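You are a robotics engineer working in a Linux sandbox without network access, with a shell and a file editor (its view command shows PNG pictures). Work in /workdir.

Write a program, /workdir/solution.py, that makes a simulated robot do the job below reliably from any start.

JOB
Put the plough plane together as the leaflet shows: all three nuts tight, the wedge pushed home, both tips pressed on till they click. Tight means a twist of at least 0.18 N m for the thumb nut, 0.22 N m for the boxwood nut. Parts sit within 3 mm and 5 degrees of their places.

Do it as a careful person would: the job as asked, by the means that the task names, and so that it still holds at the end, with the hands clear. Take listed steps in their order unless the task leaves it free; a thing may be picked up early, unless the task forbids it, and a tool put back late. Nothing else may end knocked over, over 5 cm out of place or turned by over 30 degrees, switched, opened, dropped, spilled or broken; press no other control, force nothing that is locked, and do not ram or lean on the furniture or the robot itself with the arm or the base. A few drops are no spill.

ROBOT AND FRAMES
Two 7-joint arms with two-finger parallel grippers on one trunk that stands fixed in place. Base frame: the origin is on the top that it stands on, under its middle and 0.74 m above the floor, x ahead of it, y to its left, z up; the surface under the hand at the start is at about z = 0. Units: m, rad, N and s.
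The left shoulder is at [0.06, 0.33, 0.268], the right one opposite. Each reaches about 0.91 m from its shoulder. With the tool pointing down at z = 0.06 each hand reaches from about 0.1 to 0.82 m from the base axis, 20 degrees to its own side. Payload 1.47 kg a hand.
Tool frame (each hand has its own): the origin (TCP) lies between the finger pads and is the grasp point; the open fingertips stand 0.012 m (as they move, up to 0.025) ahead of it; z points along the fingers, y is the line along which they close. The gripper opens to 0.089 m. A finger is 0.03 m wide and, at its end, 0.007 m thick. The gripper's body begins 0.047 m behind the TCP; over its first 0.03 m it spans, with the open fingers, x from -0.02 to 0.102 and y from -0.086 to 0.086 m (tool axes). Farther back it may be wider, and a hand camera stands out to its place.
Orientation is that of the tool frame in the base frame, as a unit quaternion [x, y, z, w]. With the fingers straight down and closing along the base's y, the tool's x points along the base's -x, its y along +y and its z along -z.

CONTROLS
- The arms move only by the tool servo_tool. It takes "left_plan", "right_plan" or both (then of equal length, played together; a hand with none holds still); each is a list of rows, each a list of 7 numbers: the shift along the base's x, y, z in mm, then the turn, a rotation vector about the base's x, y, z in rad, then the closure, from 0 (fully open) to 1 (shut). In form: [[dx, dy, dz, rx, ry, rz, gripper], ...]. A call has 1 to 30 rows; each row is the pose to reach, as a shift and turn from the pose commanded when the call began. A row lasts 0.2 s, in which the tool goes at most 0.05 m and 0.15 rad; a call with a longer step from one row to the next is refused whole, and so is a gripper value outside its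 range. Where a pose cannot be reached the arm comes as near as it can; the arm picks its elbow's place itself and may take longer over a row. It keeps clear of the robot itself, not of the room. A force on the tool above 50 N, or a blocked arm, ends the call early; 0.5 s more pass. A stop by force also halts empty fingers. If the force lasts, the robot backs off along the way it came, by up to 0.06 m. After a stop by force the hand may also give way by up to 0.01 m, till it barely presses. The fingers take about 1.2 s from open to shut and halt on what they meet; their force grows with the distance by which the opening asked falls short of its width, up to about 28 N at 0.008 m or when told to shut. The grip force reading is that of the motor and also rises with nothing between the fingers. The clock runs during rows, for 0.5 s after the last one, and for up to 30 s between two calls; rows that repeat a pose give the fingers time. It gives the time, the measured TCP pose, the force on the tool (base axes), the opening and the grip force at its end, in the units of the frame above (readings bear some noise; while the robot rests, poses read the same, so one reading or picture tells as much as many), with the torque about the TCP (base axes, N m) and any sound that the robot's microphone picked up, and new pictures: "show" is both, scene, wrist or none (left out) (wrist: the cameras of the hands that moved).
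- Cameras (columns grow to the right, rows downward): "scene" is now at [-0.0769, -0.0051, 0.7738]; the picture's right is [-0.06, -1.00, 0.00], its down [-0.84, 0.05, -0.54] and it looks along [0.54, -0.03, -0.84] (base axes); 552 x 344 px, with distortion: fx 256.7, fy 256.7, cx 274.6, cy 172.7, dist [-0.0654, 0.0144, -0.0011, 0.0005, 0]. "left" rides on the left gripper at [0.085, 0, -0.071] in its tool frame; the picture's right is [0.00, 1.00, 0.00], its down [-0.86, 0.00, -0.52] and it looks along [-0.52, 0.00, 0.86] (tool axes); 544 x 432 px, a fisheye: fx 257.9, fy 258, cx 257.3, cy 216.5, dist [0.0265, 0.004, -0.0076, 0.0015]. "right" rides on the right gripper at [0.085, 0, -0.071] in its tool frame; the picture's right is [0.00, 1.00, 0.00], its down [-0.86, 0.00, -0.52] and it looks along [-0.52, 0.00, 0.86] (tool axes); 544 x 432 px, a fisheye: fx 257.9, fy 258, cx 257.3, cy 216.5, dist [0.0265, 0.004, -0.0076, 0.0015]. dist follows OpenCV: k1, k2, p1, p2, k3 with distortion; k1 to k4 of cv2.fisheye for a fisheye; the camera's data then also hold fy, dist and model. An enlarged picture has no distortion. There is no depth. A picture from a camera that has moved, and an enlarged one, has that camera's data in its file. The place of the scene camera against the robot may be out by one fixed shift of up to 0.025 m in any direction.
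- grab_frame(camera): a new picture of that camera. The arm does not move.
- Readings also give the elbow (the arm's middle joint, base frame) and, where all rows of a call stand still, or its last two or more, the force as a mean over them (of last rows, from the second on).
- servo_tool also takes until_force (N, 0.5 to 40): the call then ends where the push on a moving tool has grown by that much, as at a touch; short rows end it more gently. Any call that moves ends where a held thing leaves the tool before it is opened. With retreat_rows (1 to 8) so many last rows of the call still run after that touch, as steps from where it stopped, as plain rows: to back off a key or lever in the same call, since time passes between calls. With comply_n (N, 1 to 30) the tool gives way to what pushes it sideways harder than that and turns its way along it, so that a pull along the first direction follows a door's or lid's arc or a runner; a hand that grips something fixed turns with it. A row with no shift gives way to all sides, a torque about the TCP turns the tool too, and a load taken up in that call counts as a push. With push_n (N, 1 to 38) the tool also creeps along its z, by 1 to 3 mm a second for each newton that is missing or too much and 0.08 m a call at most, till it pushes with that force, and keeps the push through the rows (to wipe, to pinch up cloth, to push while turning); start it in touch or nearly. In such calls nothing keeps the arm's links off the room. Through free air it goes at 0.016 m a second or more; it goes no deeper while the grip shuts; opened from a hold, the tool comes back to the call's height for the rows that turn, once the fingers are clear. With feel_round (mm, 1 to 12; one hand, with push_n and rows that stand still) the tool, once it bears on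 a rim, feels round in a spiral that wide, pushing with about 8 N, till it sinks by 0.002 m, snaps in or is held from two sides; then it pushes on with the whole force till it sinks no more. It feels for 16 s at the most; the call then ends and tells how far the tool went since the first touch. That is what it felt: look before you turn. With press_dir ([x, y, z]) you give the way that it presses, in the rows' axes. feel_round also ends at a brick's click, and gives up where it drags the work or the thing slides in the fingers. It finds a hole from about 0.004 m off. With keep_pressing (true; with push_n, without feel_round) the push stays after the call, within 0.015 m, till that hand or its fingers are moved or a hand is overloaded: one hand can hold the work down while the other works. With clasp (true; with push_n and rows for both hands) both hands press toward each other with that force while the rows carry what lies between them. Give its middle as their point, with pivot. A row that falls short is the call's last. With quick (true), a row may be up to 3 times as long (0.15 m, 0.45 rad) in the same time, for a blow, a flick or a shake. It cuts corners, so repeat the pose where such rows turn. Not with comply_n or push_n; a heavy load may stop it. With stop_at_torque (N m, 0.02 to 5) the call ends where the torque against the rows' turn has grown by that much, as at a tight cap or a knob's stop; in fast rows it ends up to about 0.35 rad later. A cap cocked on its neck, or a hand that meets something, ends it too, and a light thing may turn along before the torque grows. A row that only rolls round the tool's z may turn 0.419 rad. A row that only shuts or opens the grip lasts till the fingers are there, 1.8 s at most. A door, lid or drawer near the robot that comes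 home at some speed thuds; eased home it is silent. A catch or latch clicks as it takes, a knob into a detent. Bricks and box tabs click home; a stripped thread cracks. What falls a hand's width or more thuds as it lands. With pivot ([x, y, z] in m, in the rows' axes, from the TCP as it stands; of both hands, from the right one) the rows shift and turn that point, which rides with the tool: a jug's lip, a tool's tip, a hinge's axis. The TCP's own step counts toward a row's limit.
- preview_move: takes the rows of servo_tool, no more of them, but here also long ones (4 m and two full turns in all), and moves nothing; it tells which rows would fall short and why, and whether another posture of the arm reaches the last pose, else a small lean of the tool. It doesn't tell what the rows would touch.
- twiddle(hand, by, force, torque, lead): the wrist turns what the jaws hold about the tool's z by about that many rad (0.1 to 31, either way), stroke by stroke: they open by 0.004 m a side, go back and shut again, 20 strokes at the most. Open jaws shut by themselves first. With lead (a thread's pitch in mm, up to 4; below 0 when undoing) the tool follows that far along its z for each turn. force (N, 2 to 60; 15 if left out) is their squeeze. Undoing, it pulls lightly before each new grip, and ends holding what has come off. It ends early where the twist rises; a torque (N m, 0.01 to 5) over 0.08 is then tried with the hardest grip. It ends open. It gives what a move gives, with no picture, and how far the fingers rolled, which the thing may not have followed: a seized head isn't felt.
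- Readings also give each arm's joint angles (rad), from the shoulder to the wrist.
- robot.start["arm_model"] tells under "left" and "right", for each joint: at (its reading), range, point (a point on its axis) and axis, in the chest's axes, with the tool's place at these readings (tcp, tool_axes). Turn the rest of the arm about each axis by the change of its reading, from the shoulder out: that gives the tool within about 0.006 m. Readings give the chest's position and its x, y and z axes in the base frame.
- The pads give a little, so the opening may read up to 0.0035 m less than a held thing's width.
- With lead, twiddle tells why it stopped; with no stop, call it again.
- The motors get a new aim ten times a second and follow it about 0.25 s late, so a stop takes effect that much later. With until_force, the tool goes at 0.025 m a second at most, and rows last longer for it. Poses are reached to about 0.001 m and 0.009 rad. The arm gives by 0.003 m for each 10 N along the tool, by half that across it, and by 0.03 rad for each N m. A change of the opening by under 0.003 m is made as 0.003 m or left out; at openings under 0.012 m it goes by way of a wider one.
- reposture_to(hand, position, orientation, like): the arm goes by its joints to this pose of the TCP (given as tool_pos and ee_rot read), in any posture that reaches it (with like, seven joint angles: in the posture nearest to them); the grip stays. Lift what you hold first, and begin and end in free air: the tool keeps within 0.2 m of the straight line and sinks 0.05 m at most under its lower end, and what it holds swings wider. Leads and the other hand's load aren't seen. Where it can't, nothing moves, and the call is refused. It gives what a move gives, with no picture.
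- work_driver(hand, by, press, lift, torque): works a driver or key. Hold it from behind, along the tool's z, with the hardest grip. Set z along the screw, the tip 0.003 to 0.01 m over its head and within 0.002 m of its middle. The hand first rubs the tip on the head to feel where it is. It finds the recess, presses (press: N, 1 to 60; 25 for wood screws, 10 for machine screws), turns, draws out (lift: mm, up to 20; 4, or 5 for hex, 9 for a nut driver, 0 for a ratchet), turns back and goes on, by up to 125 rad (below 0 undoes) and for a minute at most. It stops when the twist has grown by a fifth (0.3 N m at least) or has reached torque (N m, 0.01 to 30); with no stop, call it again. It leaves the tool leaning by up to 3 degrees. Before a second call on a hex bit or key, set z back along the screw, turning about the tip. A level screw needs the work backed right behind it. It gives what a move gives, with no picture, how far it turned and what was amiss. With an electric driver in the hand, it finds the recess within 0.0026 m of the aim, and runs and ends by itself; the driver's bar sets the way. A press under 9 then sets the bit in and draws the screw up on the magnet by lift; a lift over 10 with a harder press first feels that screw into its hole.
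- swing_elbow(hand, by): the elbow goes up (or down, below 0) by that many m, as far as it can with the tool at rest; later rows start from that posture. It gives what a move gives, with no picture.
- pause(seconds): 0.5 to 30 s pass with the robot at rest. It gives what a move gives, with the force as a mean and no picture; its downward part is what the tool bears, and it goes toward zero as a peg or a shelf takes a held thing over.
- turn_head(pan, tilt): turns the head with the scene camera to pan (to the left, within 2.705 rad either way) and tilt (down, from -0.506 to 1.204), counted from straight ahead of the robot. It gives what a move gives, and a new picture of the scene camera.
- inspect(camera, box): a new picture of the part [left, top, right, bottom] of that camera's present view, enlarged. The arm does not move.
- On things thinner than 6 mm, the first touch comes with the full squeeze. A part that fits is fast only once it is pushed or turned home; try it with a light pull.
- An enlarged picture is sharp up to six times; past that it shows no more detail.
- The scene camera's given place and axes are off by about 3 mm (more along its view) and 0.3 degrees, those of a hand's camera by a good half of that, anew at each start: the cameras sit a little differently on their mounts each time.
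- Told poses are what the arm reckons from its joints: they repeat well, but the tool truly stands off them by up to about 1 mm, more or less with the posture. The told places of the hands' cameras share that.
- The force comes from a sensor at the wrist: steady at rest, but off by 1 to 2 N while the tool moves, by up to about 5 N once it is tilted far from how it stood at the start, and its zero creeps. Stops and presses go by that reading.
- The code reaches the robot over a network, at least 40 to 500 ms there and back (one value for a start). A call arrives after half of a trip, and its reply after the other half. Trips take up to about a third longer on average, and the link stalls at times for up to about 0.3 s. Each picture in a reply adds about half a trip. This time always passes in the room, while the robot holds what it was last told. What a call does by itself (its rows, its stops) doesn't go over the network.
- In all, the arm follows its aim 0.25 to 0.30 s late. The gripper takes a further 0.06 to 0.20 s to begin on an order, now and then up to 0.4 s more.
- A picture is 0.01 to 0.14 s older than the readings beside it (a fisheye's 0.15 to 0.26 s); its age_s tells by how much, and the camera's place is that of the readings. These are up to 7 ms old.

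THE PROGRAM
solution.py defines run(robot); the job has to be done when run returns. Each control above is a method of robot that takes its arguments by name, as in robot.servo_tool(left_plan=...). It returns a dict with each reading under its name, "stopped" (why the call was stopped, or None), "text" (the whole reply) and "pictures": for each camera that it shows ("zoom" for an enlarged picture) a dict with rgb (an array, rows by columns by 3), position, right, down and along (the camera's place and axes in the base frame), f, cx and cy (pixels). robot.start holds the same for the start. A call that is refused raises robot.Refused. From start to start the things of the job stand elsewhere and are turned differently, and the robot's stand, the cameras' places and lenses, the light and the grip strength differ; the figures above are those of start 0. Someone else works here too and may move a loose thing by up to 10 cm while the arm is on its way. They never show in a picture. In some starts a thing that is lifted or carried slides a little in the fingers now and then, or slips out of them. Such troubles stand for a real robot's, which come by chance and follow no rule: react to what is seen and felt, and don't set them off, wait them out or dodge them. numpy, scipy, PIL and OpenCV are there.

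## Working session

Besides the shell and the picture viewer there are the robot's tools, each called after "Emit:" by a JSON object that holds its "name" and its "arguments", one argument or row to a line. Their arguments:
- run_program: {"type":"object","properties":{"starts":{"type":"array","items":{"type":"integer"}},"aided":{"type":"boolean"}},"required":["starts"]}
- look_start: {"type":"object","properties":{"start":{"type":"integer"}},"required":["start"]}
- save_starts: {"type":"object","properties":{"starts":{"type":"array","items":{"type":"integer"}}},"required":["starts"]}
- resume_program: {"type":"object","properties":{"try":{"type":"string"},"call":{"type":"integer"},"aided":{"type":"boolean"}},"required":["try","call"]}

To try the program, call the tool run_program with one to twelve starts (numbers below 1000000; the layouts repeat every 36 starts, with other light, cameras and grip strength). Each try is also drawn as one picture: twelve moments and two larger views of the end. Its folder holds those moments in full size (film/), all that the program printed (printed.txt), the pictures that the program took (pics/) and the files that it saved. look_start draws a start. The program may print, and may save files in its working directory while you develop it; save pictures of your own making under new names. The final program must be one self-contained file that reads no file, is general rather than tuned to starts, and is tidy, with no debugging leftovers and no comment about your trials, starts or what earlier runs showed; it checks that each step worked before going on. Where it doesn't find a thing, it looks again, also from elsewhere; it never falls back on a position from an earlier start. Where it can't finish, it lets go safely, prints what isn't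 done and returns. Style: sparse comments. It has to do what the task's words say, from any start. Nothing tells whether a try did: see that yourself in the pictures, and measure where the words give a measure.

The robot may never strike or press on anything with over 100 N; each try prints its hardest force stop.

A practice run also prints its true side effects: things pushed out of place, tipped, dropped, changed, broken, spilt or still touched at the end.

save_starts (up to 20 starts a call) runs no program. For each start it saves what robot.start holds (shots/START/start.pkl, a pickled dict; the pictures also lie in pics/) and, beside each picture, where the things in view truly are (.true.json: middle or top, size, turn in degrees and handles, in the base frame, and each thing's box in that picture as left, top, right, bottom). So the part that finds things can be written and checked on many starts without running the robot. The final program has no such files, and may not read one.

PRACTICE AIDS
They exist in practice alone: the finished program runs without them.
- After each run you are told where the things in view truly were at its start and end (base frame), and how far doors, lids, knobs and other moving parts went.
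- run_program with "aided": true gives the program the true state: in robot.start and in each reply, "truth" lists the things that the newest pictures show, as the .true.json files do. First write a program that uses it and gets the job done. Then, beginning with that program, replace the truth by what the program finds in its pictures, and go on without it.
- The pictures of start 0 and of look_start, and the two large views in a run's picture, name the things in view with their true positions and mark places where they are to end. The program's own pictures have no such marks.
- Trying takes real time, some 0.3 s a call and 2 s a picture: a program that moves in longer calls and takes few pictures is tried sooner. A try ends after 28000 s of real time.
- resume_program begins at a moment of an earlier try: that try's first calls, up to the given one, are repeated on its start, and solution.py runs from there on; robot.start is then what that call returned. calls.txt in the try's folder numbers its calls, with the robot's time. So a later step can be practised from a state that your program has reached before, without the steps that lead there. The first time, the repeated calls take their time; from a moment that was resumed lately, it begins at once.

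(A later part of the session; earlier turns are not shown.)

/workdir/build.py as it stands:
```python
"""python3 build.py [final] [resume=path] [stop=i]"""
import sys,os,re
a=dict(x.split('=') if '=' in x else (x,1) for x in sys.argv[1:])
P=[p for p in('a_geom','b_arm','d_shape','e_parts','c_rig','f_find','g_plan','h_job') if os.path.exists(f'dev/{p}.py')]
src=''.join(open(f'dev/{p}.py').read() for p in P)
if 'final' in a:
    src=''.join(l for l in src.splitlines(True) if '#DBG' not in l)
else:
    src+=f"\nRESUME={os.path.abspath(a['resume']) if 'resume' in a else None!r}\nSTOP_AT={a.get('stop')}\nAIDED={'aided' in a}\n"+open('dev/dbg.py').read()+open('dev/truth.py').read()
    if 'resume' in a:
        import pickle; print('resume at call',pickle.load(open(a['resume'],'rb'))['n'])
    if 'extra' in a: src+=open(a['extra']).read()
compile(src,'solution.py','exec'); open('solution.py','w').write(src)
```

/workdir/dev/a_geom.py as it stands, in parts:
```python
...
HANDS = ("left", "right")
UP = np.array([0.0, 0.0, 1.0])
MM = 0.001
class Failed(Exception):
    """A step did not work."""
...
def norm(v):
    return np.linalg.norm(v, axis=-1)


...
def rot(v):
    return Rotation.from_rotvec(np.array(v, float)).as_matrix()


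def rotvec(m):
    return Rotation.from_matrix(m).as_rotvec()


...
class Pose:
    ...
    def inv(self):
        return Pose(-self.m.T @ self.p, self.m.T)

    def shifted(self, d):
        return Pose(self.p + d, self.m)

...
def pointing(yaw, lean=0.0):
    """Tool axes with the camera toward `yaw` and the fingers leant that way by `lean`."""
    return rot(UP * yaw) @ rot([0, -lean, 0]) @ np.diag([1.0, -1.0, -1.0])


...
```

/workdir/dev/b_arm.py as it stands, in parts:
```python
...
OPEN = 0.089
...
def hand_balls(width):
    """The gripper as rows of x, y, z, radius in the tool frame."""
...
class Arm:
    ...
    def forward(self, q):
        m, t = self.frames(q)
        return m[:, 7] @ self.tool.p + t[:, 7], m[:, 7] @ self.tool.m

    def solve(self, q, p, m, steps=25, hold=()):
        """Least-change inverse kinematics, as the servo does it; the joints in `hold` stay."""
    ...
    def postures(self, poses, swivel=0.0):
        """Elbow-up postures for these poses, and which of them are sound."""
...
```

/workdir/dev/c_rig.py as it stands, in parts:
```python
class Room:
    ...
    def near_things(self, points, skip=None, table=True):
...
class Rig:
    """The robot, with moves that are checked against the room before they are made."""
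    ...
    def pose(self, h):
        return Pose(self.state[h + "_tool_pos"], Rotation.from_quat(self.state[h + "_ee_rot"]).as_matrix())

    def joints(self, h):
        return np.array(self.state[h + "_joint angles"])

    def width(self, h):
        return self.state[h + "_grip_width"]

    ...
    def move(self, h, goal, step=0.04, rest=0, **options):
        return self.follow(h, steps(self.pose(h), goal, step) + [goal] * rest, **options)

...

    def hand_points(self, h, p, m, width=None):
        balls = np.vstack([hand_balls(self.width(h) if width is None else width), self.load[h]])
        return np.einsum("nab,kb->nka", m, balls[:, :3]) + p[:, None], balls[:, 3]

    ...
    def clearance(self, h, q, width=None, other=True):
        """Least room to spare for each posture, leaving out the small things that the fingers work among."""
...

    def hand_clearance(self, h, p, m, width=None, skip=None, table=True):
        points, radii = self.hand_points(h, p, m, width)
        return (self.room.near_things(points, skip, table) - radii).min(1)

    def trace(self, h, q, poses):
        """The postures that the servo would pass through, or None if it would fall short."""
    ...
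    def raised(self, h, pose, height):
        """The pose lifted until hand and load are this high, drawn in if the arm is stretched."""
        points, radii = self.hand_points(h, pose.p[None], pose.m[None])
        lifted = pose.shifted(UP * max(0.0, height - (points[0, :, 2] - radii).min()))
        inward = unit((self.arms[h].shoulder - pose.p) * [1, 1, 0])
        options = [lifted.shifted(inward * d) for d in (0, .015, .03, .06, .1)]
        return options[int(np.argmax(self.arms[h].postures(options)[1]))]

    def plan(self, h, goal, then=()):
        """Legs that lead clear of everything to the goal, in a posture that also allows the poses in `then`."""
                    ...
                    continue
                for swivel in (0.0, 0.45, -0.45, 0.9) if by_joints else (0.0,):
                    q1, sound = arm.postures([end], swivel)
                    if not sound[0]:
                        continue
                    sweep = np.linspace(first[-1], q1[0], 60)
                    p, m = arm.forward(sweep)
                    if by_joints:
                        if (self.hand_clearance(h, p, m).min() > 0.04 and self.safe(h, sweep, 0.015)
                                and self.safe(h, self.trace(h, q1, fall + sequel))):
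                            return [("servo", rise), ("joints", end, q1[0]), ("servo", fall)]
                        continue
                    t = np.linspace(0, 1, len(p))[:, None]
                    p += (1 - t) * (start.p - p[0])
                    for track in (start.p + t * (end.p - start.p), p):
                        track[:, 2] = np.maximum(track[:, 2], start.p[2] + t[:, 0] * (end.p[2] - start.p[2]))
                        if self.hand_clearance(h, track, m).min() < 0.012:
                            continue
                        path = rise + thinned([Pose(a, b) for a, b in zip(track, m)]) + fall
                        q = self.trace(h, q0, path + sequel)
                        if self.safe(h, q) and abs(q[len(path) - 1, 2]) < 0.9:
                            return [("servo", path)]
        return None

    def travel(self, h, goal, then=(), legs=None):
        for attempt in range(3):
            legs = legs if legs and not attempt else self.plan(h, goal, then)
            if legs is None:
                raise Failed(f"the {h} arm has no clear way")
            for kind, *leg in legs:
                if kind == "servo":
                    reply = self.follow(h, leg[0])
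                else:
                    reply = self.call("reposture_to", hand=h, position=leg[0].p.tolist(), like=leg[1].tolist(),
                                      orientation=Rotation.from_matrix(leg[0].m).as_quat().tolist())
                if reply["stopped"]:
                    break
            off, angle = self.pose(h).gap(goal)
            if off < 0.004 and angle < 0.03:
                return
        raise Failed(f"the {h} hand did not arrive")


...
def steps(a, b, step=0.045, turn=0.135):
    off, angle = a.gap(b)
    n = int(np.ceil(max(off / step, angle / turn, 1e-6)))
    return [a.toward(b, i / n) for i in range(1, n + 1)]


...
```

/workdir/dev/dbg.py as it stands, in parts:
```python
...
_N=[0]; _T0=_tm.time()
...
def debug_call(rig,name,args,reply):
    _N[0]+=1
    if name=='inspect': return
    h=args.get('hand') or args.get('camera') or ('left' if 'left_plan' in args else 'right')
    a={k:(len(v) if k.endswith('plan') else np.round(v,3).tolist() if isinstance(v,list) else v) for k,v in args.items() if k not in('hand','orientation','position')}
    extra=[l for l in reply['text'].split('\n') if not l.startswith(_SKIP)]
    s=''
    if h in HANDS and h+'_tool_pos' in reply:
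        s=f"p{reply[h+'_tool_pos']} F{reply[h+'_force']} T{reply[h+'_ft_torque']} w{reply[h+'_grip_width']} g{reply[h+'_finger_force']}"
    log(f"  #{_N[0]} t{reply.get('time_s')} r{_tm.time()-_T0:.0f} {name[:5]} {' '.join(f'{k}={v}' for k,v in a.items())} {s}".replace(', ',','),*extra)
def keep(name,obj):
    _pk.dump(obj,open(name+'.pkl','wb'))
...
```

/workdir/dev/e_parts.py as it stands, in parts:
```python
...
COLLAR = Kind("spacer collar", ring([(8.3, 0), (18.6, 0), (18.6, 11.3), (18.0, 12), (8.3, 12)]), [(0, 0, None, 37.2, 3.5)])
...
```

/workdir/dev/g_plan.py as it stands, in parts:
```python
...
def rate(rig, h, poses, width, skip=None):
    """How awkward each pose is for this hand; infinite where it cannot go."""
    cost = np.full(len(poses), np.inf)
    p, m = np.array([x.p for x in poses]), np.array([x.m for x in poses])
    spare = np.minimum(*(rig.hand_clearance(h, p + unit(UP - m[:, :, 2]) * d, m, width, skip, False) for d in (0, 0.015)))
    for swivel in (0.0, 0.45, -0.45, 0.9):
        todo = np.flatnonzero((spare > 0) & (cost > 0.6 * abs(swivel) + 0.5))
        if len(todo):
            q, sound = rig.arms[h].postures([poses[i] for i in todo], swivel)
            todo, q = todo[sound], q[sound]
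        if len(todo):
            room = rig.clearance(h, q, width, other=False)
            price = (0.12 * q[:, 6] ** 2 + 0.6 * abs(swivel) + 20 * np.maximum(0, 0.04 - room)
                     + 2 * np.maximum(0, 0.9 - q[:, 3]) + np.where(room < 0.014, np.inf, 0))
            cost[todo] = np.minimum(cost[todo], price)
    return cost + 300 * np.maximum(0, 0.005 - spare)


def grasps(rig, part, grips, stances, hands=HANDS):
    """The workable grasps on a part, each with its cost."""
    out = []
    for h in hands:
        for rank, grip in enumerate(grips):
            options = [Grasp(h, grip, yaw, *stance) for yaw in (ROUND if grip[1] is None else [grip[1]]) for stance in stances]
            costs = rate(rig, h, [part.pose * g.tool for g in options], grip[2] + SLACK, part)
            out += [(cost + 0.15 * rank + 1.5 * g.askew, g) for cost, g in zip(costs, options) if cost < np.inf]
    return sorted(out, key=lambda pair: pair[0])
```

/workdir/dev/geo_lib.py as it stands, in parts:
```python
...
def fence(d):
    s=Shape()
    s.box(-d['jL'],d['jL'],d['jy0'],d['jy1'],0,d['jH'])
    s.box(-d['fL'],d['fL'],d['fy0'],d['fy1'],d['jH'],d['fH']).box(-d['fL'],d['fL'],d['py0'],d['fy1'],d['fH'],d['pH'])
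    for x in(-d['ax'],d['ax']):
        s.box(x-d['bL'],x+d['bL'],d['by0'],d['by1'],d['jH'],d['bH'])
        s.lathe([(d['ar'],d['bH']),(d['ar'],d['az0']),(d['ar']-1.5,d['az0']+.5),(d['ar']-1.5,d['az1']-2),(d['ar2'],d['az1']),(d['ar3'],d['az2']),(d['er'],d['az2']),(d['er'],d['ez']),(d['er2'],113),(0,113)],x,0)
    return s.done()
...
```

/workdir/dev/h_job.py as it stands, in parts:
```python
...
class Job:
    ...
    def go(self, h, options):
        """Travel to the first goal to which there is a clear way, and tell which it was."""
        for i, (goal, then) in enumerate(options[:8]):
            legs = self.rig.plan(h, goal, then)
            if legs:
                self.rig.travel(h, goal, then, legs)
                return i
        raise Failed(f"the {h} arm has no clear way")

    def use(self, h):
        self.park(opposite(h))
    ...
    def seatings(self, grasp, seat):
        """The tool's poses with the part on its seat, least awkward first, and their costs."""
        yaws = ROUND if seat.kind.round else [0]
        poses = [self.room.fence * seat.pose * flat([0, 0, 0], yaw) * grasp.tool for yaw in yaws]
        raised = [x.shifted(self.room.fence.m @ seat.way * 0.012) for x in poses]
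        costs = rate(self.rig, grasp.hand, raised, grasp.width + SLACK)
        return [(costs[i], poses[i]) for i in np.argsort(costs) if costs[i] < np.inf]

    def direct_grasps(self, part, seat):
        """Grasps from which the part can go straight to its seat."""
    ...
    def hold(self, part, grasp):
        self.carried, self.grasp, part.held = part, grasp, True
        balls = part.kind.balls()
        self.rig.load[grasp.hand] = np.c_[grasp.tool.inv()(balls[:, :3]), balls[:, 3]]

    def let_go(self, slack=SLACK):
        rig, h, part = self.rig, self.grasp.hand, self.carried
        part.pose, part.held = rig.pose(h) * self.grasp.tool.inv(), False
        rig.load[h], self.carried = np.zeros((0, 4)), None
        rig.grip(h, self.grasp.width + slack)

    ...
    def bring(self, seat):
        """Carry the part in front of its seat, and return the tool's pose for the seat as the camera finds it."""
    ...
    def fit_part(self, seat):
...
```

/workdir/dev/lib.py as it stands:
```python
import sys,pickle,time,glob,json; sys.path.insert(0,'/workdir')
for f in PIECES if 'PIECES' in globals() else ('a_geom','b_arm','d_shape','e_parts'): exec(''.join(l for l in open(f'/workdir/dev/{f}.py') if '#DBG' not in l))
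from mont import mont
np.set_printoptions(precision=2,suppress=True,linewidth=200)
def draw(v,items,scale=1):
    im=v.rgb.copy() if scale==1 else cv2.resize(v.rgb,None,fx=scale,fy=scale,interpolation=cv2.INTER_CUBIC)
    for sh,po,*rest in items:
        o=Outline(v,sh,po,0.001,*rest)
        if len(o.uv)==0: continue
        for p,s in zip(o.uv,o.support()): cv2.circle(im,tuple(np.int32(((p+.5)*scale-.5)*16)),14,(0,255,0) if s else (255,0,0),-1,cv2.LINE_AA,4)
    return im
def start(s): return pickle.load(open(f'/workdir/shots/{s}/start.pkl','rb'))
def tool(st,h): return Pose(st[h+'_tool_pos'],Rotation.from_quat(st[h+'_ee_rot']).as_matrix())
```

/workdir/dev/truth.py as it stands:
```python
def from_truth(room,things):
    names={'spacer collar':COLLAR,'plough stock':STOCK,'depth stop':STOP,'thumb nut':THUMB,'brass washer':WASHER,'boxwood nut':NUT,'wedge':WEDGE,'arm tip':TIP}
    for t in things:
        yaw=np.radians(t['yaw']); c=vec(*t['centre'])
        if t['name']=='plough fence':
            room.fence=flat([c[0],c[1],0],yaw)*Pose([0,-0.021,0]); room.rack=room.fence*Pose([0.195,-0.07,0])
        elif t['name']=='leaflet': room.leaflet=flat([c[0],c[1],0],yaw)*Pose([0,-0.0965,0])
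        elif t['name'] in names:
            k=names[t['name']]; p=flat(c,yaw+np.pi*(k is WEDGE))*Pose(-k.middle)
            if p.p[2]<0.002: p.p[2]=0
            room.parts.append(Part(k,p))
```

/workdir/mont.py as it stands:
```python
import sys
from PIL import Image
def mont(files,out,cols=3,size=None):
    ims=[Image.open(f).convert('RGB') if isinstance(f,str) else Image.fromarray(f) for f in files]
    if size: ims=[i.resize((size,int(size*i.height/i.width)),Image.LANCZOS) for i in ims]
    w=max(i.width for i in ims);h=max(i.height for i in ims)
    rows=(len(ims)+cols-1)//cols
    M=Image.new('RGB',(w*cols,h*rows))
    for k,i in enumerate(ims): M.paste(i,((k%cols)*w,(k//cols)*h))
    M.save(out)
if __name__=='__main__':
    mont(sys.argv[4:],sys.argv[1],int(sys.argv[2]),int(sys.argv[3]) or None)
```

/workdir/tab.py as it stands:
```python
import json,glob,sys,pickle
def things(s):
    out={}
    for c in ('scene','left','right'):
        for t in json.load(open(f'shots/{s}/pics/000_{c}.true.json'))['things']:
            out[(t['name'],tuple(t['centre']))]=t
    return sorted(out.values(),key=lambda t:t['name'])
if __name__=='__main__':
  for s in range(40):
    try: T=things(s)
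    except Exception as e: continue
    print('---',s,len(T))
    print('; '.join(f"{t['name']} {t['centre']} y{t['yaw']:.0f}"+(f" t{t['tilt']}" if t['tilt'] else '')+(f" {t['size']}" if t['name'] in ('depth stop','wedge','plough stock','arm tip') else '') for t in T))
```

```bash
cd /workdir; cat runs/012_start19/log.txt | cut -c1-260; ls runs/012_start19
```

```text
checkpoint 0 after call 0
== fit spacer collar [0.45 0.10 0.00] [(np.float64(0.0), 'right', 0), (np.float64(0.0), 'left', 0)]
  #1 t5.4 r6 servo left_plan=22 p[0.3799,0.4253,0.3347] F[0.1,-0.1,-0.1] T[0.02,0.01,-0.01] w0.0888 g0.0
  #2 t8.2 r10 servo left_plan=9 p[0.357,0.5327,0.3578] F[0.0,0.1,-0.1] T[-0.01,0.01,0.0] w0.0888 g0.1
  #3 t9.8 r12 servo right_plan=1 p[0.5165,-0.3456,0.2626] F[0.1,0.0,0.0] T[0.0,0.02,0.0] w0.0888 g0.0
  #4 t13.8 r16 repos like=[0.837,0.545,0.0,1.759,0.0,0.837,0.034] p[0.4476,0.1,0.0723] F[0.1,0.2,-0.3] T[-0.03,0.01,0.01] w0.0888 g0.0
  #5 t14.9 r18 servo right_plan=1 p[0.4489,0.0999,0.0726] F[0.3,0.0,-0.2] T[0.0,0.04,0.0] w0.0888 g0.0
  #6 t16.0 r19 servo right_plan=1 p[0.4489,0.1,0.0726] F[-0.1,0.1,0.1] T[-0.01,-0.02,0.0] w0.0888 g0.1
calib right [2.27 0.03 0.42] 1.0
  #9 t19.4 r26 servo right_plan=1 p[0.4489,0.1,0.0726] F[0.0,0.2,0.0] T[-0.02,0.0,0.0] w0.0453 g0.1
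look spacer collar [ 0.33  0.68 -0.00] 0.0 0.76
  #11 t22.9 r32 servo right_plan=6 until_force=6 p[0.447,0.0998,0.0277] F[0.3,0.0,0.0] T[0.0,0.05,0.01] w0.0453 g0.1
  #12 t24.4 r34 servo right_plan=1 p[0.4468,0.1004,0.0285] F[0.3,-0.2,0.4] T[0.03,0.03,0.01] w0.0373 g21.8
calls.txt
ck0.pkl
film
film.png
log.txt
o010_look.jpg
pics
printed.txt
solution.py
v007.pkl
v008.pkl
v010.pkl
```

```bash
cd /workdir; cat >> dev/dbg.py <<'E'
def dump(job,name,**more):
    rig,r=job.rig,job.room
    keep(f'{name}{_N[0]}',dict(state={k:v for k,v in rig.state.items() if k!='pictures'},parts=[(p.kind.name,p.pose.p,p.pose.m,p.held,p.fitted) for p in r.parts],
        room=[None if x is None else (x.p,x.m) for x in (r.fence,r.rack,r.leaflet)],load=rig.load,**more))
E
python3 - <<'E'
s=open('/workdir/dev/h_job.py').read()
s=s.replace('''        raise Failed(f"the {h} arm has no clear way")

    def use''','''        dump(self, 'noway', h=h, options=[((g.p, g.m), [(x.p, x.m) for x in then]) for g, then in options])  #DBG
        raise Failed(f"the {h} arm has no clear way")

    def use''')
open('/workdir/dev/h_job.py','w').write(s)
E
cat > /tmp/t4.py <<'E'
PIECES=('a_geom','b_arm','d_shape','e_parts','c_rig','g_plan','h_job')
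exec(open('/workdir/dev/lib.py').read())
exec(open('/workdir/dev/truth.py').read())
from tab import things
class R: start=start(19)
job=Job(R); rig=job.rig; from_truth(rig.room,things(19))
part=[p for p in rig.room.parts if p.kind is COLLAR][1]
g=job.direct_grasps(part,job.seats[0])[0][1]; h=g.hand
def put(h,T):
    q,ok=rig.arms[h].postures([T]); rig.state[h+'_joint angles']=q[0]; rig.state[h+'_tool_pos']=T.p; rig.state[h+'_ee_rot']=Rotation.from_matrix(T.m).as_quat()
put('left',Pose([.357,.5327,.3578],pointing(.6))); put(h,part.pose*g.tool); rig.state[h+'_grip_width']=.0373
job.hold(part,g); S=job.seatings(g,job.seats[0]); print(len(S),S[0][0])
x=S[0][1]; goal=x.shifted(UP*.099)
print(rig.plan(h,goal,[x]) is None, rig.plan(h,goal) is None)
q0=rig.joints(h); path=steps(rig.pose(h),goal); q=rig.trace(h,q0,path+steps(goal,x)); print(q,rig.clearance(h,q))
for z in(.05,.14,.22): e=rig.raised(h,goal,z); print(e.p,rig.hand_clearance(h,e.p[None],e.m[None]))
E
python3 /tmp/t4.py
```

```text
Traceback (most recent call last):
  File "/tmp/t4.py", line 12, in <module>
    job.hold(part,g); S=job.seatings(g,job.seats[0]); print(len(S),S[0][0])
                                                                   ~^^^
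IndexError: list index out of range
```

```bash
cd /workdir; python3 - <<'E'
s=open('dev/c_rig.py').read()
s=s.replace('''    def hand_points(self, h, p, m, width=None):
        balls = np.vstack([hand_balls(self.width(h) if width is None else width), self.load[h]])
''','''    def hand_points(self, h, p, m, width=None, laden=True):
        balls = hand_balls(self.width(h) if width is None else width)
        balls = np.vstack([balls, self.load[h]]) if laden else balls
''')
s=s.replace('''    def hand_clearance(self, h, p, m, width=None, skip=None, table=True):
        points, radii = self.hand_points(h, p, m, width)
        return (self.room.near_things(points, skip, table) - radii).min(1)
''','''    def way_clearance(self, h, p, m):
        points, radii = self.hand_points(h, p, m)
        return (self.room.near_things(points) - radii).min()

    def hand_clearance(self, h, p, m, width, skip=None):
        """Room to spare between the bare hand and what stands on the table."""
        points, radii = self.hand_points(h, p, m, width, False)
        return (self.room.near_things(points, skip, False) - radii).min(1)
''')
s=s.replace("self.hand_clearance(h, p, m).min() > 0.04","self.way_clearance(h, p, m) > 0.04").replace("self.hand_clearance(h, track, m).min() < 0.012","self.way_clearance(h, track, m) < 0.012")
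open('dev/c_rig.py','w').write(s)
s=open('dev/g_plan.py').read()
s=s.replace("m, width, skip, False) for d","m, width, skip) for d")
s=s.replace("    for h in hands:\n","    for h in hands:\n        walled = 0.4 * (rig.room.fence.inv()(rig.arms[h].shoulder)[1] > 0.15)\n").replace("(cost + 0.15 * rank","(cost + walled + 0.15 * rank")
open('dev/g_plan.py','w').write(s)
E
cat > dev/mock.py <<'E'
"""Kinematic dry run of the planner on saved layouts: python3 dev/mock.py starts..."""
PIECES=('a_geom','b_arm','d_shape','e_parts','c_rig','g_plan','h_job')
exec(open('/workdir/dev/lib.py').read())
exec(open('/workdir/dev/truth.py').read())
from tab import things
import traceback
VERB='-v' in sys.argv
class Mock:
    class Refused(Exception): pass
    def __init__(s,n):
        s.start=start(n); s.st={k:v for k,v in s.start.items() if k!='pictures'}; s.t=0; s.n=0; s.worst=(1,None)
    def set(s,h,q):
        p,m=s.job.rig.arms[h].forward(q); s.st[h+'_joint angles']=np.array(q).ravel(); s.st[h+'_tool_pos']=p[0]; s.st[h+'_ee_rot']=Rotation.from_matrix(m[0]).as_quat()
    def reply(s,**k): s.n+=1; return {**s.st,'stopped':None,'text':'',**k}
    def servo_tool(s,left_plan=None,right_plan=None,**o):
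        for h,plan in(('left',left_plan),('right',right_plan)):
            if plan is None: continue
            assert 1<=len(plan)<=30
            T=tool(s.st,h); q=np.array(s.st[h+'_joint angles']); last=np.zeros(7); Q=[]
            for r in plan:
                r=np.array(r); assert norm(r[:3]-last[:3])<=50.01 and norm(rotvec(rot(r[3:6])@rot(last[3:6]).T))<=(0.42 if norm(r[:3]-last[:3])<.5 else 0.1501),(r,last)
                s.t+=max(.2,norm(r[:3]-last[:3])/25 if 'until_force' in o else 0); last=r
                q,miss=s.job.rig.arms[h].solve(q,T.p+r[:3]*MM,(rot(r[3:6])@T.m)[None]); Q.append(q[0])
                if miss[0]>.002 or not ((q>s.job.rig.arms[h].low)&(q<s.job.rig.arms[h].high)).all(): print('   SHORT',h,miss,q)
            c=s.job.rig.clearance(h,np.array(Q)).min()
            if c<s.worst[0] and s.n>3: s.worst=(round(c,3),s.step)
            s.set(h,q); w=OPEN*(1-r[6])
            if r[6]>.99:
                f=sys._getframe(); 
                while f and not isinstance(f.f_locals.get('grasp'),Grasp): f=f.f_back
                w=s.job.grasp.width if s.job.carried else f.f_locals['grasp'].width if f else 0
            s.t+=.9+abs(w-s.st[h+'_grip_width'])*13; s.st[h+'_grip_width']=w
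            if VERB: print('   servo',h,len(plan),s.st[h+'_tool_pos'],q[0],round(c,3))
        return s.reply()
    def reposture_to(s,hand,position,orientation,like):
        s.t+=4; s.set(hand,np.array(like)); s.jumps=getattr(s,'jumps',0)+1
        if VERB: print('   reposture',hand,np.array(like))
        return s.reply()
class V: blockers=[]
def zoom(rig,*a): rig.robot.t+=.7; return V()
Rig.zoom=zoom
def fit(views,shape,pose,*a,**k): return pose,1.0
exec(open('/workdir/dev/mock_patch.py').read())
for n in [int(x) for x in sys.argv[1:] if x[0]!='-']:
    m=Mock(n); job=m.job=Job(m); from_truth(job.room,things(n)); t=time.time(); notes=[]
    for h in HANDS: m.set(h,m.st[h+'_joint angles'])
    f0=job.fetch
    job.fetch=lambda part,seat:(notes.append('F'),f0(part,seat))
    for seat in job.seats:
        m.step=seat.kind.name
        if not [p for p in job.room.parts if p.kind is seat.kind and not p.fitted]: continue
        if VERB: print(seat.kind.name)
        try: job.fit_part(seat); notes.append(job.grasp.hand[0]+(f'{job.grasp.lean}' if job.grasp.lean else '')+' ')
        except Failed as e:
            notes.append(f'FAIL {seat.kind.name}: {e} @{[f.name for f in traceback.extract_tb(e.__traceback__)][1:]}'); break
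    print(n,f't{m.t:.0f} n{m.n} j{getattr(m,"jumps",0)} cpu{time.time()-t:.0f}',m.worst,''.join(notes),flush=True)
E
cat > dev/mock_patch.py <<'E'
def _simple(self,seat):
    goal=self.bring(seat); self.rig.move(self.grasp.hand,goal); self.let_go(); self.rig.move(self.grasp.hand,goal.shifted(UP*.04))
Job.screw_on=lambda self,seat:_simple(self,seat)
Job.push_in=lambda self,seat:_simple(self,seat)
Job.press_on=lambda self,seat:_simple(self,seat)
E
time python3 dev/mock.py 19 33
```

```text
19 t256 n104 j2 cpu5 (np.float64(0.019), 'depth stop') l l0.15 l0.15 l l l l l l r l l 
33 t267 n107 j0 cpu10 (np.float64(0.021), 'spacer collar') r r0.15 r l0.3 l r r0.3 r r r Fr r 
real	0m15.228s
user	0m15.151s
sys	0m0.228s
```

```bash
cd /workdir; python3 build.py stop=4; (python3 dev/mock.py $(seq 0 35) > /tmp/mock.txt 2>&1 &)
```

```text
(no output)
```

Emit:
{"name": "run_program", "arguments": {
  "starts": [19],
  "aided": true
}}

```text
start 19: the program crashed; ended at 33 s after 16 calls; force stops 0; side effects: none; picture: runs/013_start19/film.png
truly, at the start (base frame, m): plough stock middle [0.724, 0.016, 0.02], turned 119.0 degrees; wedge middle [0.701, -0.189, 0.006], turned -59.0 degrees; depth stop middle [0.149, 0.118, 0.009], turned 153.0 degrees; spacer collar middle [0.596, -0.186, 0.006], turned -88.0 degrees; brass washer middle [0.305, 0.035, 0.019], turned -180.0 degrees; spacer collar middle [0.448, 0.1, 0.006], turned 91.0 degrees; brass washer middle [0.25, 0.035, 0.019], turned 180.0 degrees; thumb nut middle [0.263, -0.162, 0.008], turned 12.0 degrees; boxwood nut middle [0.363, -0.195, 0.008], turned 126.0 degrees; arm tip middle [0.272, -0.093, 0.009], turned -116.0 degrees; boxwood nut middle [0.377, 0.048, 0.008], turned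 18.0 degrees; arm tip middle [0.457, -0.145, 0.009], turned -22.0 degrees; leaflet middle [0.459, -0.373, 0.133], turned 180.0 degrees; plough fence middle [0.5, -0.056, 0.061], turned 180.0 degrees
truly, at the end (base frame, m): plough stock middle [0.724, 0.016, 0.02], turned 119.0 degrees; wedge middle [0.701, -0.189, 0.006], turned -59.0 degrees; depth stop middle [0.149, 0.118, 0.009], turned 153.0 degrees; spacer collar middle [0.596, -0.186, 0.006], turned -88.0 degrees; brass washer middle [0.305, 0.035, 0.019], turned -180.0 degrees; spacer collar middle [0.561, -0.036, 0.103], turned 89.0 degrees; brass washer middle [0.25, 0.035, 0.019], turned 180.0 degrees; thumb nut middle [0.263, -0.162, 0.008], turned 12.0 degrees; boxwood nut middle [0.363, -0.195, 0.008], turned 126.0 degrees; arm tip middle [0.272, -0.093, 0.009], turned -116.0 degrees; boxwood nut middle [0.377, 0.048, 0.008], turned 18.0 degrees; arm tip middle [0.457, -0.145, 0.009], turned -22.0 degrees; plough fence middle [0.5, -0.056, 0.061], turned 180.0 degrees; leaflet middle [0.459, -0.373, 0.133], turned 180.0 degrees
Traceback (most recent call last):
  File "solution.py", line 1149, in run
    Job(robot).run()
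    ~~~~~~~~~~~~~~^^
  File "solution.py", line 1145, in run
    self.fit_part(seat)
    ~~~~~~~~~~~~~^^^^^^
  File "solution.py", line 1138, in fit_part
    self.close_look(self.grasp.hand, part, 0.003)
    ~~~~~~~~~~~~~~~^^^^^^^^^^^^^^^^^^^^^^^^^^^^^^
  File "solution.py", line 989, in close_look
    raise Failed(f"the {kind.name} is not where it was")
<run_path>.Failed: the spacer collar is not where it was
```

```bash
cd /workdir; cat runs/013_start19/log.txt | cut -c1-360; cd runs/013_start19; python3 ../../mont.py /tmp/m1.png 3 450 o*.jpg
```

```text
checkpoint 0 after call 0
== fit spacer collar [0.45 0.10 0.00] [(np.float64(0.0), 'left', 0), (np.float64(0.01), 'left', 0)]
  #1 t5.6 r6 servo right_plan=22 p[0.4318,-0.332,0.3456] F[0.1,-0.2,0.4] T[0.03,0.01,0.0] w0.0888 g0.1
  #2 t7.3 r9 servo right_plan=4 p[0.4203,-0.3298,0.3585] F[-0.3,0.0,-0.2] T[0.01,-0.05,0.0] w0.0888 g0.2
  #3 t12.8 r14 servo left_plan=22 p[0.4484,0.1001,0.073] F[-0.1,0.2,-0.1] T[-0.03,-0.02,0.0] w0.0888 g0.0
  #4 t13.9 r16 servo left_plan=1 p[0.4484,0.1002,0.0731] F[-0.1,0.0,0.1] T[0.0,-0.01,0.0] w0.0888 g0.0
calib left [ 0.66  0.60 -1.70] 0.99
  #7 t17.2 r22 servo left_plan=1 p[0.4484,0.1002,0.073] F[0.0,-0.2,0.2] T[0.04,0.0,0.0] w0.0453 g0.1
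look spacer collar [-0.78 -0.28 -0.00] 0.0 0.82
  #9 t20.7 r27 servo left_plan=6 until_force=6 p[0.4471,0.0992,0.0275] F[-0.2,-0.2,-0.1] T[0.03,-0.02,0.0] w0.0453 g0.0
  #10 t22.2 r30 servo left_plan=1 p[0.4471,0.0993,0.0276] F[-0.1,-0.3,0.2] T[0.05,0.0,0.0] w0.038 g22.2
  #11 t25.0 r35 servo left_plan=8 p[0.5601,-0.0345,0.1644] F[0.1,0.1,-0.4] T[-0.01,0.01,0.0] w0.038 g22.4
held [-0.24 -0.14  1.38] 0.0 0.73 free [ 0.10  0.02 -0.08] [-0.14  0.25 -0.00]
target [-0.09 -0.80 -0.00] 0.75
lift 0.0
  #13 t29.6 r43 servo left_plan=30 until_force=6 p[0.5608,-0.0365,0.1241] F[0.5,-0.2,0.4] T[-0.01,-0.01,0.0] w0.038 g21.6 stopped in row 13 (left hand): the force on the tool changed by as much as was asked; the commanded pose now lies on the row's line, as far along as the tool got
short by [ 0.75 -0.46 57.07]
  #14 t30.9 r46 servo left_plan=1 p[0.5609,-0.0365,0.1242] F[0.0,-0.2,0.1] T[0.02,-0.01,0.0] w0.0449 g0.0
  #15 t32.2 r47 servo left_plan=1 p[0.5604,-0.0361,0.1507] F[-0.2,-0.2,-0.3] T[0.03,-0.03,0.0] w0.0449 g0.0
look spacer collar [ 1.91 -1.59  0.00] -0.0 0.19
```

View /tmp/m1.png

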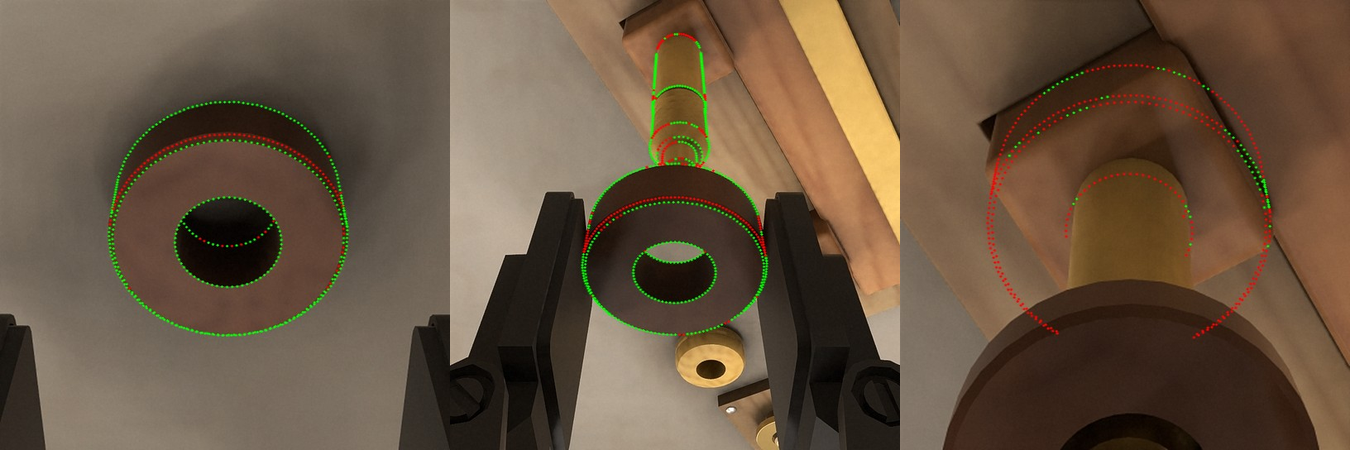

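```bash
cd /workdir; cat > solution.py <<'E'
def run(robot):
    print([k for k in robot.start if not k.startswith(('left','right'))])
    def go(rows,**o):
        r=robot.servo_tool(left_plan=rows,**o); print(r['time_s'],r['left_tool_pos'],r['left_force'],r['left_ft_torque'],r['left_grip_width'],r['stopped'],[l for l in r['text'].split('\n') if 'sound' in l or 'heard' in l]); return r
    for i in range(6): go([[0,0,-1.5,0,0,0,1],[0,0,-3,0,0,0,1],[0,0,-3,0,0,0,1],[0,0,-3,0,0,0,1]])
    go([[0,0,-3*i,0,0,0,1] for i in range(1,9)],until_force=20)
    for i in range(6): go([[0,0,-1.5,0,0,0,1],[0,0,-3,0,0,0,1],[0,0,-3,0,0,0,1],[0,0,-3,0,0,0,1]],until_force=15)
E
cat /tmp/mock.txt
```

```text
0 t251 n95 j1 cpu5 (np.float64(0.015), 'boxwood nut') r r r l Fr r r0.3 l r FAIL wedge: the left arm has no clear way @['fit_part', '<lambda>', '_simple', 'bring', 'go']
1 t270 n109 j1 cpu6 (np.float64(0.025), 'wedge') r r r r r r r0.3 r Fl r r r 
2 t99 n36 j0 cpu7 (np.float64(0.043), 'spacer collar') l l Fl FAIL depth stop: the left arm has no clear way @['fit_part', 'take', 'go']
3 t310 n122 j0 cpu7 (np.float64(0.02), 'arm tip') l r0.15 l Fl l l l l r Fl l l 
4 t281 n111 j1 cpu6 (np.float64(0.026), 'wedge') r r l r r r r0.3 l Fl r r r 
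5 t261 n106 j2 cpu5 (np.float64(0.013), 'boxwood nut') l r l0.15 l l l l l l l0.3 l l 
6 t295 n119 j2 cpu7 (np.float64(0.022), 'arm tip') l r Fl l l l l l Fl l l l 
7 t106 n38 j1 cpu5 (np.float64(0.04), 'depth stop') l l l0.15 l FAIL thumb nut: the left arm has no clear way @['fit_part', 'take', 'go']
8 t289 n115 j1 cpu10 (np.float64(0.016), 'depth stop') r r r l l r r0.3 r l Fr r0.15 r 
9 t108 n38 j0 cpu2 (np.float64(0.057), 'spacer collar') l l l l FFAIL thumb nut: no hand can get at the thumb nut @['fit_part', '<lambda>', 'fetch']
10 t182 n69 j0 cpu7 (np.float64(0.048), 'spacer collar') l l l l l l l l FFAIL boxwood nut: the left arm has no clear way @['fit_part', '<lambda>', 'fetch', 'take', 'go']
11 t285 n115 j0 cpu7 (np.float64(0.017), 'arm tip') l0.15 l0.15 l-0.25 l Fl l l l l Fr l l 
12 t272 n104 j0 cpu5 (np.float64(0.036), 'arm tip') l r l l l l l l l r l l 
13 t228 n85 j0 cpu10 (np.float64(0.02), 'wedge') l r l l l l l l l FFAIL wedge: there is no free spot for the wedge @['fit_part', '<lambda>', 'fetch']
14 t268 n106 j0 cpu6 (np.float64(0.03), 'arm tip') l l l0.15 l l l l l l Fl l l0.3 
15 t212 n82 j1 cpu12 (np.float64(0.014), 'boxwood nut') r Fl0.15 l0.15 l l l l r FAIL boxwood nut: the left arm has no clear way @['fit_part', 'take', 'go']
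16 t192 n77 j1 cpu10 (np.float64(0.057), 'spacer collar') l l0.15 Fl l l l l l FAIL boxwood nut: the left arm has no clear way @['fit_part', 'take', 'go']
```

Emit:
{"name": "resume_program", "arguments": {
  "try": "013_start19",
  "call": 13,
  "aided": true
}}

```text
start 19: the program ran to its end; ended at 53 s after 13 calls; force stops 0; side effects: pp fence is still touched; pp collar1 is still touched; picture: runs/014_start19/film.png
truly, at the start (base frame, m): plough stock middle [0.724, 0.016, 0.02], turned 119.0 degrees; wedge middle [0.701, -0.189, 0.006], turned -59.0 degrees; depth stop middle [0.149, 0.118, 0.009], turned 153.0 degrees; spacer collar middle [0.596, -0.186, 0.006], turned -88.0 degrees; brass washer middle [0.305, 0.035, 0.019], turned -180.0 degrees; spacer collar middle [0.448, 0.1, 0.006], turned 91.0 degrees; brass washer middle [0.25, 0.035, 0.019], turned 180.0 degrees; thumb nut middle [0.263, -0.162, 0.008], turned 12.0 degrees; boxwood nut middle [0.363, -0.195, 0.008], turned 126.0 degrees; arm tip middle [0.272, -0.093, 0.009], turned -116.0 degrees; boxwood nut middle [0.377, 0.048, 0.008], turned 18.0 degrees; arm tip middle [0.457, -0.145, 0.009], turned -22.0 degrees; leaflet middle [0.459, -0.373, 0.133], turned 180.0 degrees; plough fence middle [0.5, -0.056, 0.061], turned 180.0 degrees
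truly, at the end (base frame, m): plough stock middle [0.724, 0.016, 0.02], turned 119.0 degrees; wedge middle [0.701, -0.189, 0.006], turned -59.0 degrees; depth stop middle [0.149, 0.118, 0.009], turned 153.0 degrees; spacer collar middle [0.596, -0.186, 0.006], turned -88.0 degrees; brass washer middle [0.305, 0.035, 0.019], turned -180.0 degrees; spacer collar middle [0.561, -0.035, 0.047], turned 88.0 degrees; brass washer middle [0.25, 0.035, 0.019], turned 180.0 degrees; thumb nut middle [0.263, -0.162, 0.008], turned 12.0 degrees; boxwood nut middle [0.363, -0.195, 0.008], turned 126.0 degrees; arm tip middle [0.272, -0.093, 0.009], turned -116.0 degrees; boxwood nut middle [0.377, 0.048, 0.008], turned 18.0 degrees; arm tip middle [0.457, -0.145, 0.009], turned -22.0 degrees; plough fence middle [0.501, -0.056, 0.061], turned 180.0 degrees; leaflet middle [0.459, -0.373, 0.133], turned 180.0 degrees
['stopped', 'text', 'time_s', 'chest position', 'chest axes', 'head pan, tilt', 'stopped in row 13 (left hand)', 'truth', 'pictures', 'arm_model']
31.3 [0.5609, -0.0365, 0.124] [-2.0, 1.7, 4.5] [0.01, 0.04, 0.0] 0.038 None []
33.0 [0.5612, -0.0368, 0.1236] [-3.2, 2.5, 6.9] [0.06, 0.06, 0.0] 0.038 None []
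34.8 [0.5613, -0.0367, 0.1224] [-3.3, 3.1, 10.0] [0.1, 0.09, 0.0] 0.0375 None []
36.5 [0.5608, -0.0367, 0.1123] [-0.8, 0.0, 0.1] [0.02, 0.02, 0.0] 0.0375 None []
38.2 [0.5609, -0.0365, 0.109] [0.0, -0.1, -0.1] [0.03, 0.0, -0.01] 0.0375 None []
39.9 [0.5609, -0.0364, 0.1059] [0.3, -0.1, -0.3] [0.01, 0.04, 0.0] 0.0375 None []
42.5 [0.5607, -0.0364, 0.0823] [0.0, 0.1, -0.1] [-0.02, -0.02, 0.0] 0.0375 None []
44.2 [0.5609, -0.0365, 0.0792] [0.0, 0.1, 0.2] [0.01, 0.03, 0.0] 0.0375 None []
45.9 [0.5611, -0.0368, 0.0764] [0.1, -0.2, 0.1] [0.04, 0.02, 0.0] 0.0375 None []
47.7 [0.5611, -0.0366, 0.0734] [0.0, 0.1, -0.2] [0.0, 0.0, 0.0] 0.0375 None []
49.4 [0.5612, -0.0365, 0.0704] [0.3, -0.1, -0.2] [-0.02, 0.02, 0.0] 0.0375 None []
51.1 [0.5611, -0.0367, 0.0669] [0.1, 0.0, -0.3] [-0.01, 0.01, 0.01] 0.0375 None []
52.9 [0.5613, -0.0368, 0.0667] [-1.1, 0.9, 3.7] [0.05, 0.2, 0.04] 0.0375 None []
```

```bash
cd /workdir; cat > solution.py <<'E'
import numpy as np
def run(robot):
    def go(d,n=1,rest=2,tag='',**o):
        rows=[[*(np.array(d)*i/n).tolist(),0,0,0,1] for i in range(1,n+1)]; rows+=rows[-1:]*rest
        r=robot.servo_tool(left_plan=rows,**o); print(tag,d,r['left_tool_pos'],r['left_force'],r['left_ft_torque'],r['left_grip_width'],r['stopped']); return r
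    go([0,0,14],3)
    for d in([1,0,0],[1,0,0],[-2,0,0],[-1,0,0],[-1,0,0],[2,0,0],[0,1,0],[0,1,0],[0,-2,0],[0,-1,0],[0,-1,0],[0,2,0]): go(d)
    go([0,0,20],4)
    for i in range(5): go([0,0,4])
    for i in range(8): go([0,0,-3])
E
cat /tmp/mock.txt | tail -n +18
```

```text
17 t46 n15 j0 cpu12 (np.float64(0.019), 'spacer collar') r FFAIL spacer collar: there is no free spot for the spacer collar @['fit_part', '<lambda>', 'fetch']
18 t278 n111 j0 cpu6 (np.float64(0.037), 'spacer collar') l r Fl l l l l l l l0.3 l l 
19 t256 n104 j2 cpu5 (np.float64(0.019), 'depth stop') l l0.15 l0.15 l l l l l l r l l 
20 t257 n104 j0 cpu6 (np.float64(0.032), 'arm tip') l0.15 Fl l l l l l l l l l l 
21 t295 n114 j0 cpu7 (np.float64(0.012), 'arm tip') l l r-0.25 l l l l-0.25 l r l l Fl 
22 t253 n101 j0 cpu11 (np.float64(0.038), 'boxwood nut') l Fr l l l l l l l l l FAIL arm tip: the left arm has no clear way @['fit_part', 'take', 'go']
23 t36 n12 j0 cpu6 (np.float64(0.057), 'spacer collar') l FAIL spacer collar: the left arm has no clear way @['fit_part', 'take', 'go']
24 t189 n72 j0 cpu9 (np.float64(0.021), 'spacer collar') l l0.15 l r r r r-0.25 r FAIL boxwood nut: the right arm has no clear way @['fit_part', 'take', 'go']
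25 t196 n76 j1 cpu11 (np.float64(0.018), 'boxwood nut') l l0.3 Fl l-0.25 l l l l FAIL boxwood nut: the left arm has no clear way @['fit_part', 'take', 'go']
26 t274 n110 j1 cpu11 (np.float64(0.013), 'arm tip') r r-0.25 r r r r r r r Fr r l0.15 
27 t255 n101 j0 cpu5 (np.float64(0.031), 'depth stop') l r0.3 l0.15 l l l l l l l l l 
28 t61 n20 j0 cpu3 (np.float64(0.051), 'spacer collar') r r0.3 FAIL stock: the right arm has no clear way @['fit_part', 'take', 'use', 'park', 'go']
29 t195 n72 j0 cpu9 (np.float64(0.033), 'stock') l l r0.15 l l l l l FAIL boxwood nut: the left arm has no clear way @['fit_part', 'take', 'go']
30 t215 n82 j0 cpu17 (np.float64(0.017), 'thumb nut') r r r r0.15 l r r0.3 r r FFAIL wedge: there is no free spot for the wedge @['fit_part', '<lambda>', 'fetch']
31 t280 n115 j1 cpu7 (np.float64(0.036), 'arm tip') l0.15 Fl l l l l l l l Fl l l 
32 t286 n113 j0 cpu7 (np.float64(0.017), 'arm tip') l l0.3 Fl l l l l l l l Fl l 
33 t267 n107 j0 cpu10 (np.float64(0.021), 'spacer collar') r r0.15 r l0.3 l r r0.3 r r r Fr r 
34 t264 n107 j2 cpu6 (np.float64(0.023), 'brass washer') l l0.15 l0.3 l l l l-0.25 l r r r l 
35 t43 n15 j0 cpu2 (np.float64(0.016), 'spacer collar') r FAIL spacer collar: the right arm has no clear way @['fit_part', 'slide_on', 'bring', 'go']
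```

Emit:
{"name": "resume_program", "arguments": {
  "try": "014_start19",
  "call": 20
}}

```text
start 19: the program ran to its end; ended at 85 s after 27 calls; force stops 0; side effects: pp collar1 is still touched; picture: runs/015_start19/film.png
truly, at the start (base frame, m): plough stock middle [0.724, 0.016, 0.02], turned 119.0 degrees; wedge middle [0.701, -0.189, 0.006], turned -59.0 degrees; depth stop middle [0.149, 0.118, 0.009], turned 153.0 degrees; spacer collar middle [0.596, -0.186, 0.006], turned -88.0 degrees; brass washer middle [0.305, 0.035, 0.019], turned -180.0 degrees; spacer collar middle [0.448, 0.1, 0.006], turned 91.0 degrees; brass washer middle [0.25, 0.035, 0.019], turned 180.0 degrees; thumb nut middle [0.263, -0.162, 0.008], turned 12.0 degrees; boxwood nut middle [0.363, -0.195, 0.008], turned 126.0 degrees; arm tip middle [0.272, -0.093, 0.009], turned -116.0 degrees; boxwood nut middle [0.377, 0.048, 0.008], turned 18.0 degrees; arm tip middle [0.457, -0.145, 0.009], turned -22.0 degrees; leaflet middle [0.459, -0.373, 0.133], turned 180.0 degrees; plough fence middle [0.5, -0.056, 0.061], turned 180.0 degrees
truly, at the end (base frame, m): plough stock middle [0.724, 0.016, 0.02], turned 119.0 degrees; wedge middle [0.701, -0.189, 0.006], turned -59.0 degrees; depth stop middle [0.149, 0.118, 0.009], turned 153.0 degrees; spacer collar middle [0.596, -0.186, 0.006], turned -88.0 degrees; brass washer middle [0.305, 0.035, 0.019], turned -180.0 degrees; spacer collar middle [0.56, -0.036, 0.092], turned 88.0 degrees; brass washer middle [0.25, 0.035, 0.019], turned 180.0 degrees; thumb nut middle [0.263, -0.162, 0.008], turned 12.0 degrees; boxwood nut middle [0.363, -0.195, 0.008], turned 126.0 degrees; arm tip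 middle [0.272, -0.093, 0.009], turned -116.0 degrees; boxwood nut middle [0.377, 0.048, 0.008], turned 18.0 degrees; arm tip middle [0.457, -0.145, 0.009], turned -22.0 degrees; plough fence middle [0.5, -0.056, 0.061], turned 180.0 degrees; leaflet middle [0.459, -0.373, 0.133], turned 180.0 degrees
 [0, 0, 14] [0.5612, -0.0368, 0.097] [0.0, 0.2, -0.2] [-0.03, 0.01, 0.0] 0.0375 None
 [1, 0, 0] [0.5616, -0.0369, 0.0967] [-1.6, 0.1, 0.4] [0.02, 0.06, 0.0] 0.0375 None
 [1, 0, 0] [0.5616, -0.0369, 0.0966] [-3.1, 0.6, 0.7] [0.01, 0.07, 0.0] 0.0375 None
 [-2, 0, 0] [0.5612, -0.0367, 0.0969] [1.1, -0.3, 0.2] [0.02, 0.0, -0.01] 0.0375 None
 [-1, 0, 0] [0.5598, -0.0361, 0.0965] [1.1, 0.3, -0.4] [0.01, -0.01, 0.0] 0.0375 None
 [-1, 0, 0] [0.5597, -0.0361, 0.0967] [2.5, -0.4, -0.6] [-0.02, -0.06, -0.01] 0.0375 None
 [2, 0, 0] [0.5604, -0.0365, 0.0965] [-0.8, 0.2, 0.0] [0.0, 0.02, 0.0] 0.0375 None
 [0, 1, 0] [0.5604, -0.0356, 0.0967] [-0.4, -0.8, 0.2] [0.0, -0.03, 0.0] 0.0375 None
 [0, 1, 0] [0.5604, -0.0352, 0.0966] [0.1, -1.9, -0.3] [-0.08, -0.02, 0.0] 0.0375 None
 [0, -2, 0] [0.5606, -0.036, 0.0964] [0.0, 0.5, -0.1] [0.03, 0.04, 0.0] 0.0375 None
 [0, -1, 0] [0.5606, -0.0369, 0.0965] [0.4, 1.1, 0.3] [0.03, -0.01, 0.0] 0.0375 None
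 [0, -1, 0] [0.5606, -0.0374, 0.0969] [-0.3, 2.6, 1.0] [0.04, 0.0, 0.0] 0.0375 None
 [0, 2, 0] [0.5604, -0.0368, 0.0968] [-0.3, 0.0, -0.4] [0.01, -0.02, 0.0] 0.0375 None
 [0, 0, 20] [0.5605, -0.0366, 0.1168] [0.1, 0.1, -0.3] [-0.02, 0.02, -0.01] 0.0375 None
 [0, 0, 4] [0.5604, -0.0364, 0.1203] [-0.3, 0.1, -0.5] [-0.01, -0.02, 0.0] 0.0375 None
 [0, 0, 4] [0.5603, -0.0364, 0.1243] [0.1, 0.0, -0.3] [0.0, 0.01, 0.0] 0.0375 None
 [0, 0, 4] [0.5603, -0.0361, 0.1281] [0.3, 0.0, -0.2] [0.0, 0.03, 0.0] 0.0375 None
 [0, 0, 4] [0.5612, -0.0363, 0.1321] [0.0, -0.1, -0.4] [0.02, -0.01, 0.0] 0.0375 None
 [0, 0, 4] [0.5611, -0.0364, 0.1361] [0.2, 0.1, -0.2] [-0.02, 0.03, 0.0] 0.0375 None
 [0, 0, -3] [0.5609, -0.0362, 0.1337] [0.3, 0.0, -0.2] [-0.01, 0.04, 0.0] 0.0375 None
 [0, 0, -3] [0.5611, -0.0364, 0.1305] [0.2, 0.1, -0.1] [-0.02, 0.03, 0.0] 0.0375 None
 [0, 0, -3] [0.5604, -0.0365, 0.1274] [0.5, 0.0, -0.1] [0.0, 0.07, 0.01] 0.0375 None
 [0, 0, -3] [0.5602, -0.0364, 0.1245] [0.0, 0.1, -0.1] [-0.01, 0.0, 0.0] 0.0375 None
 [0, 0, -3] [0.5605, -0.0366, 0.1213] [-0.1, 0.0, -0.4] [0.02, 0.01, 0.0] 0.0375 None
 [0, 0, -3] [0.5604, -0.0366, 0.1183] [0.0, -0.1, 0.1] [0.0, -0.01, 0.0] 0.0375 None
 [0, 0, -3] [0.5605, -0.0367, 0.1149] [0.0, 0.1, -0.1] [-0.02, 0.0, -0.01] 0.0375 None
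 [0, 0, -3] [0.5604, -0.0367, 0.112] [0.1, 0.1, -0.2] [-0.02, 0.02, 0.0] 0.0375 None
```

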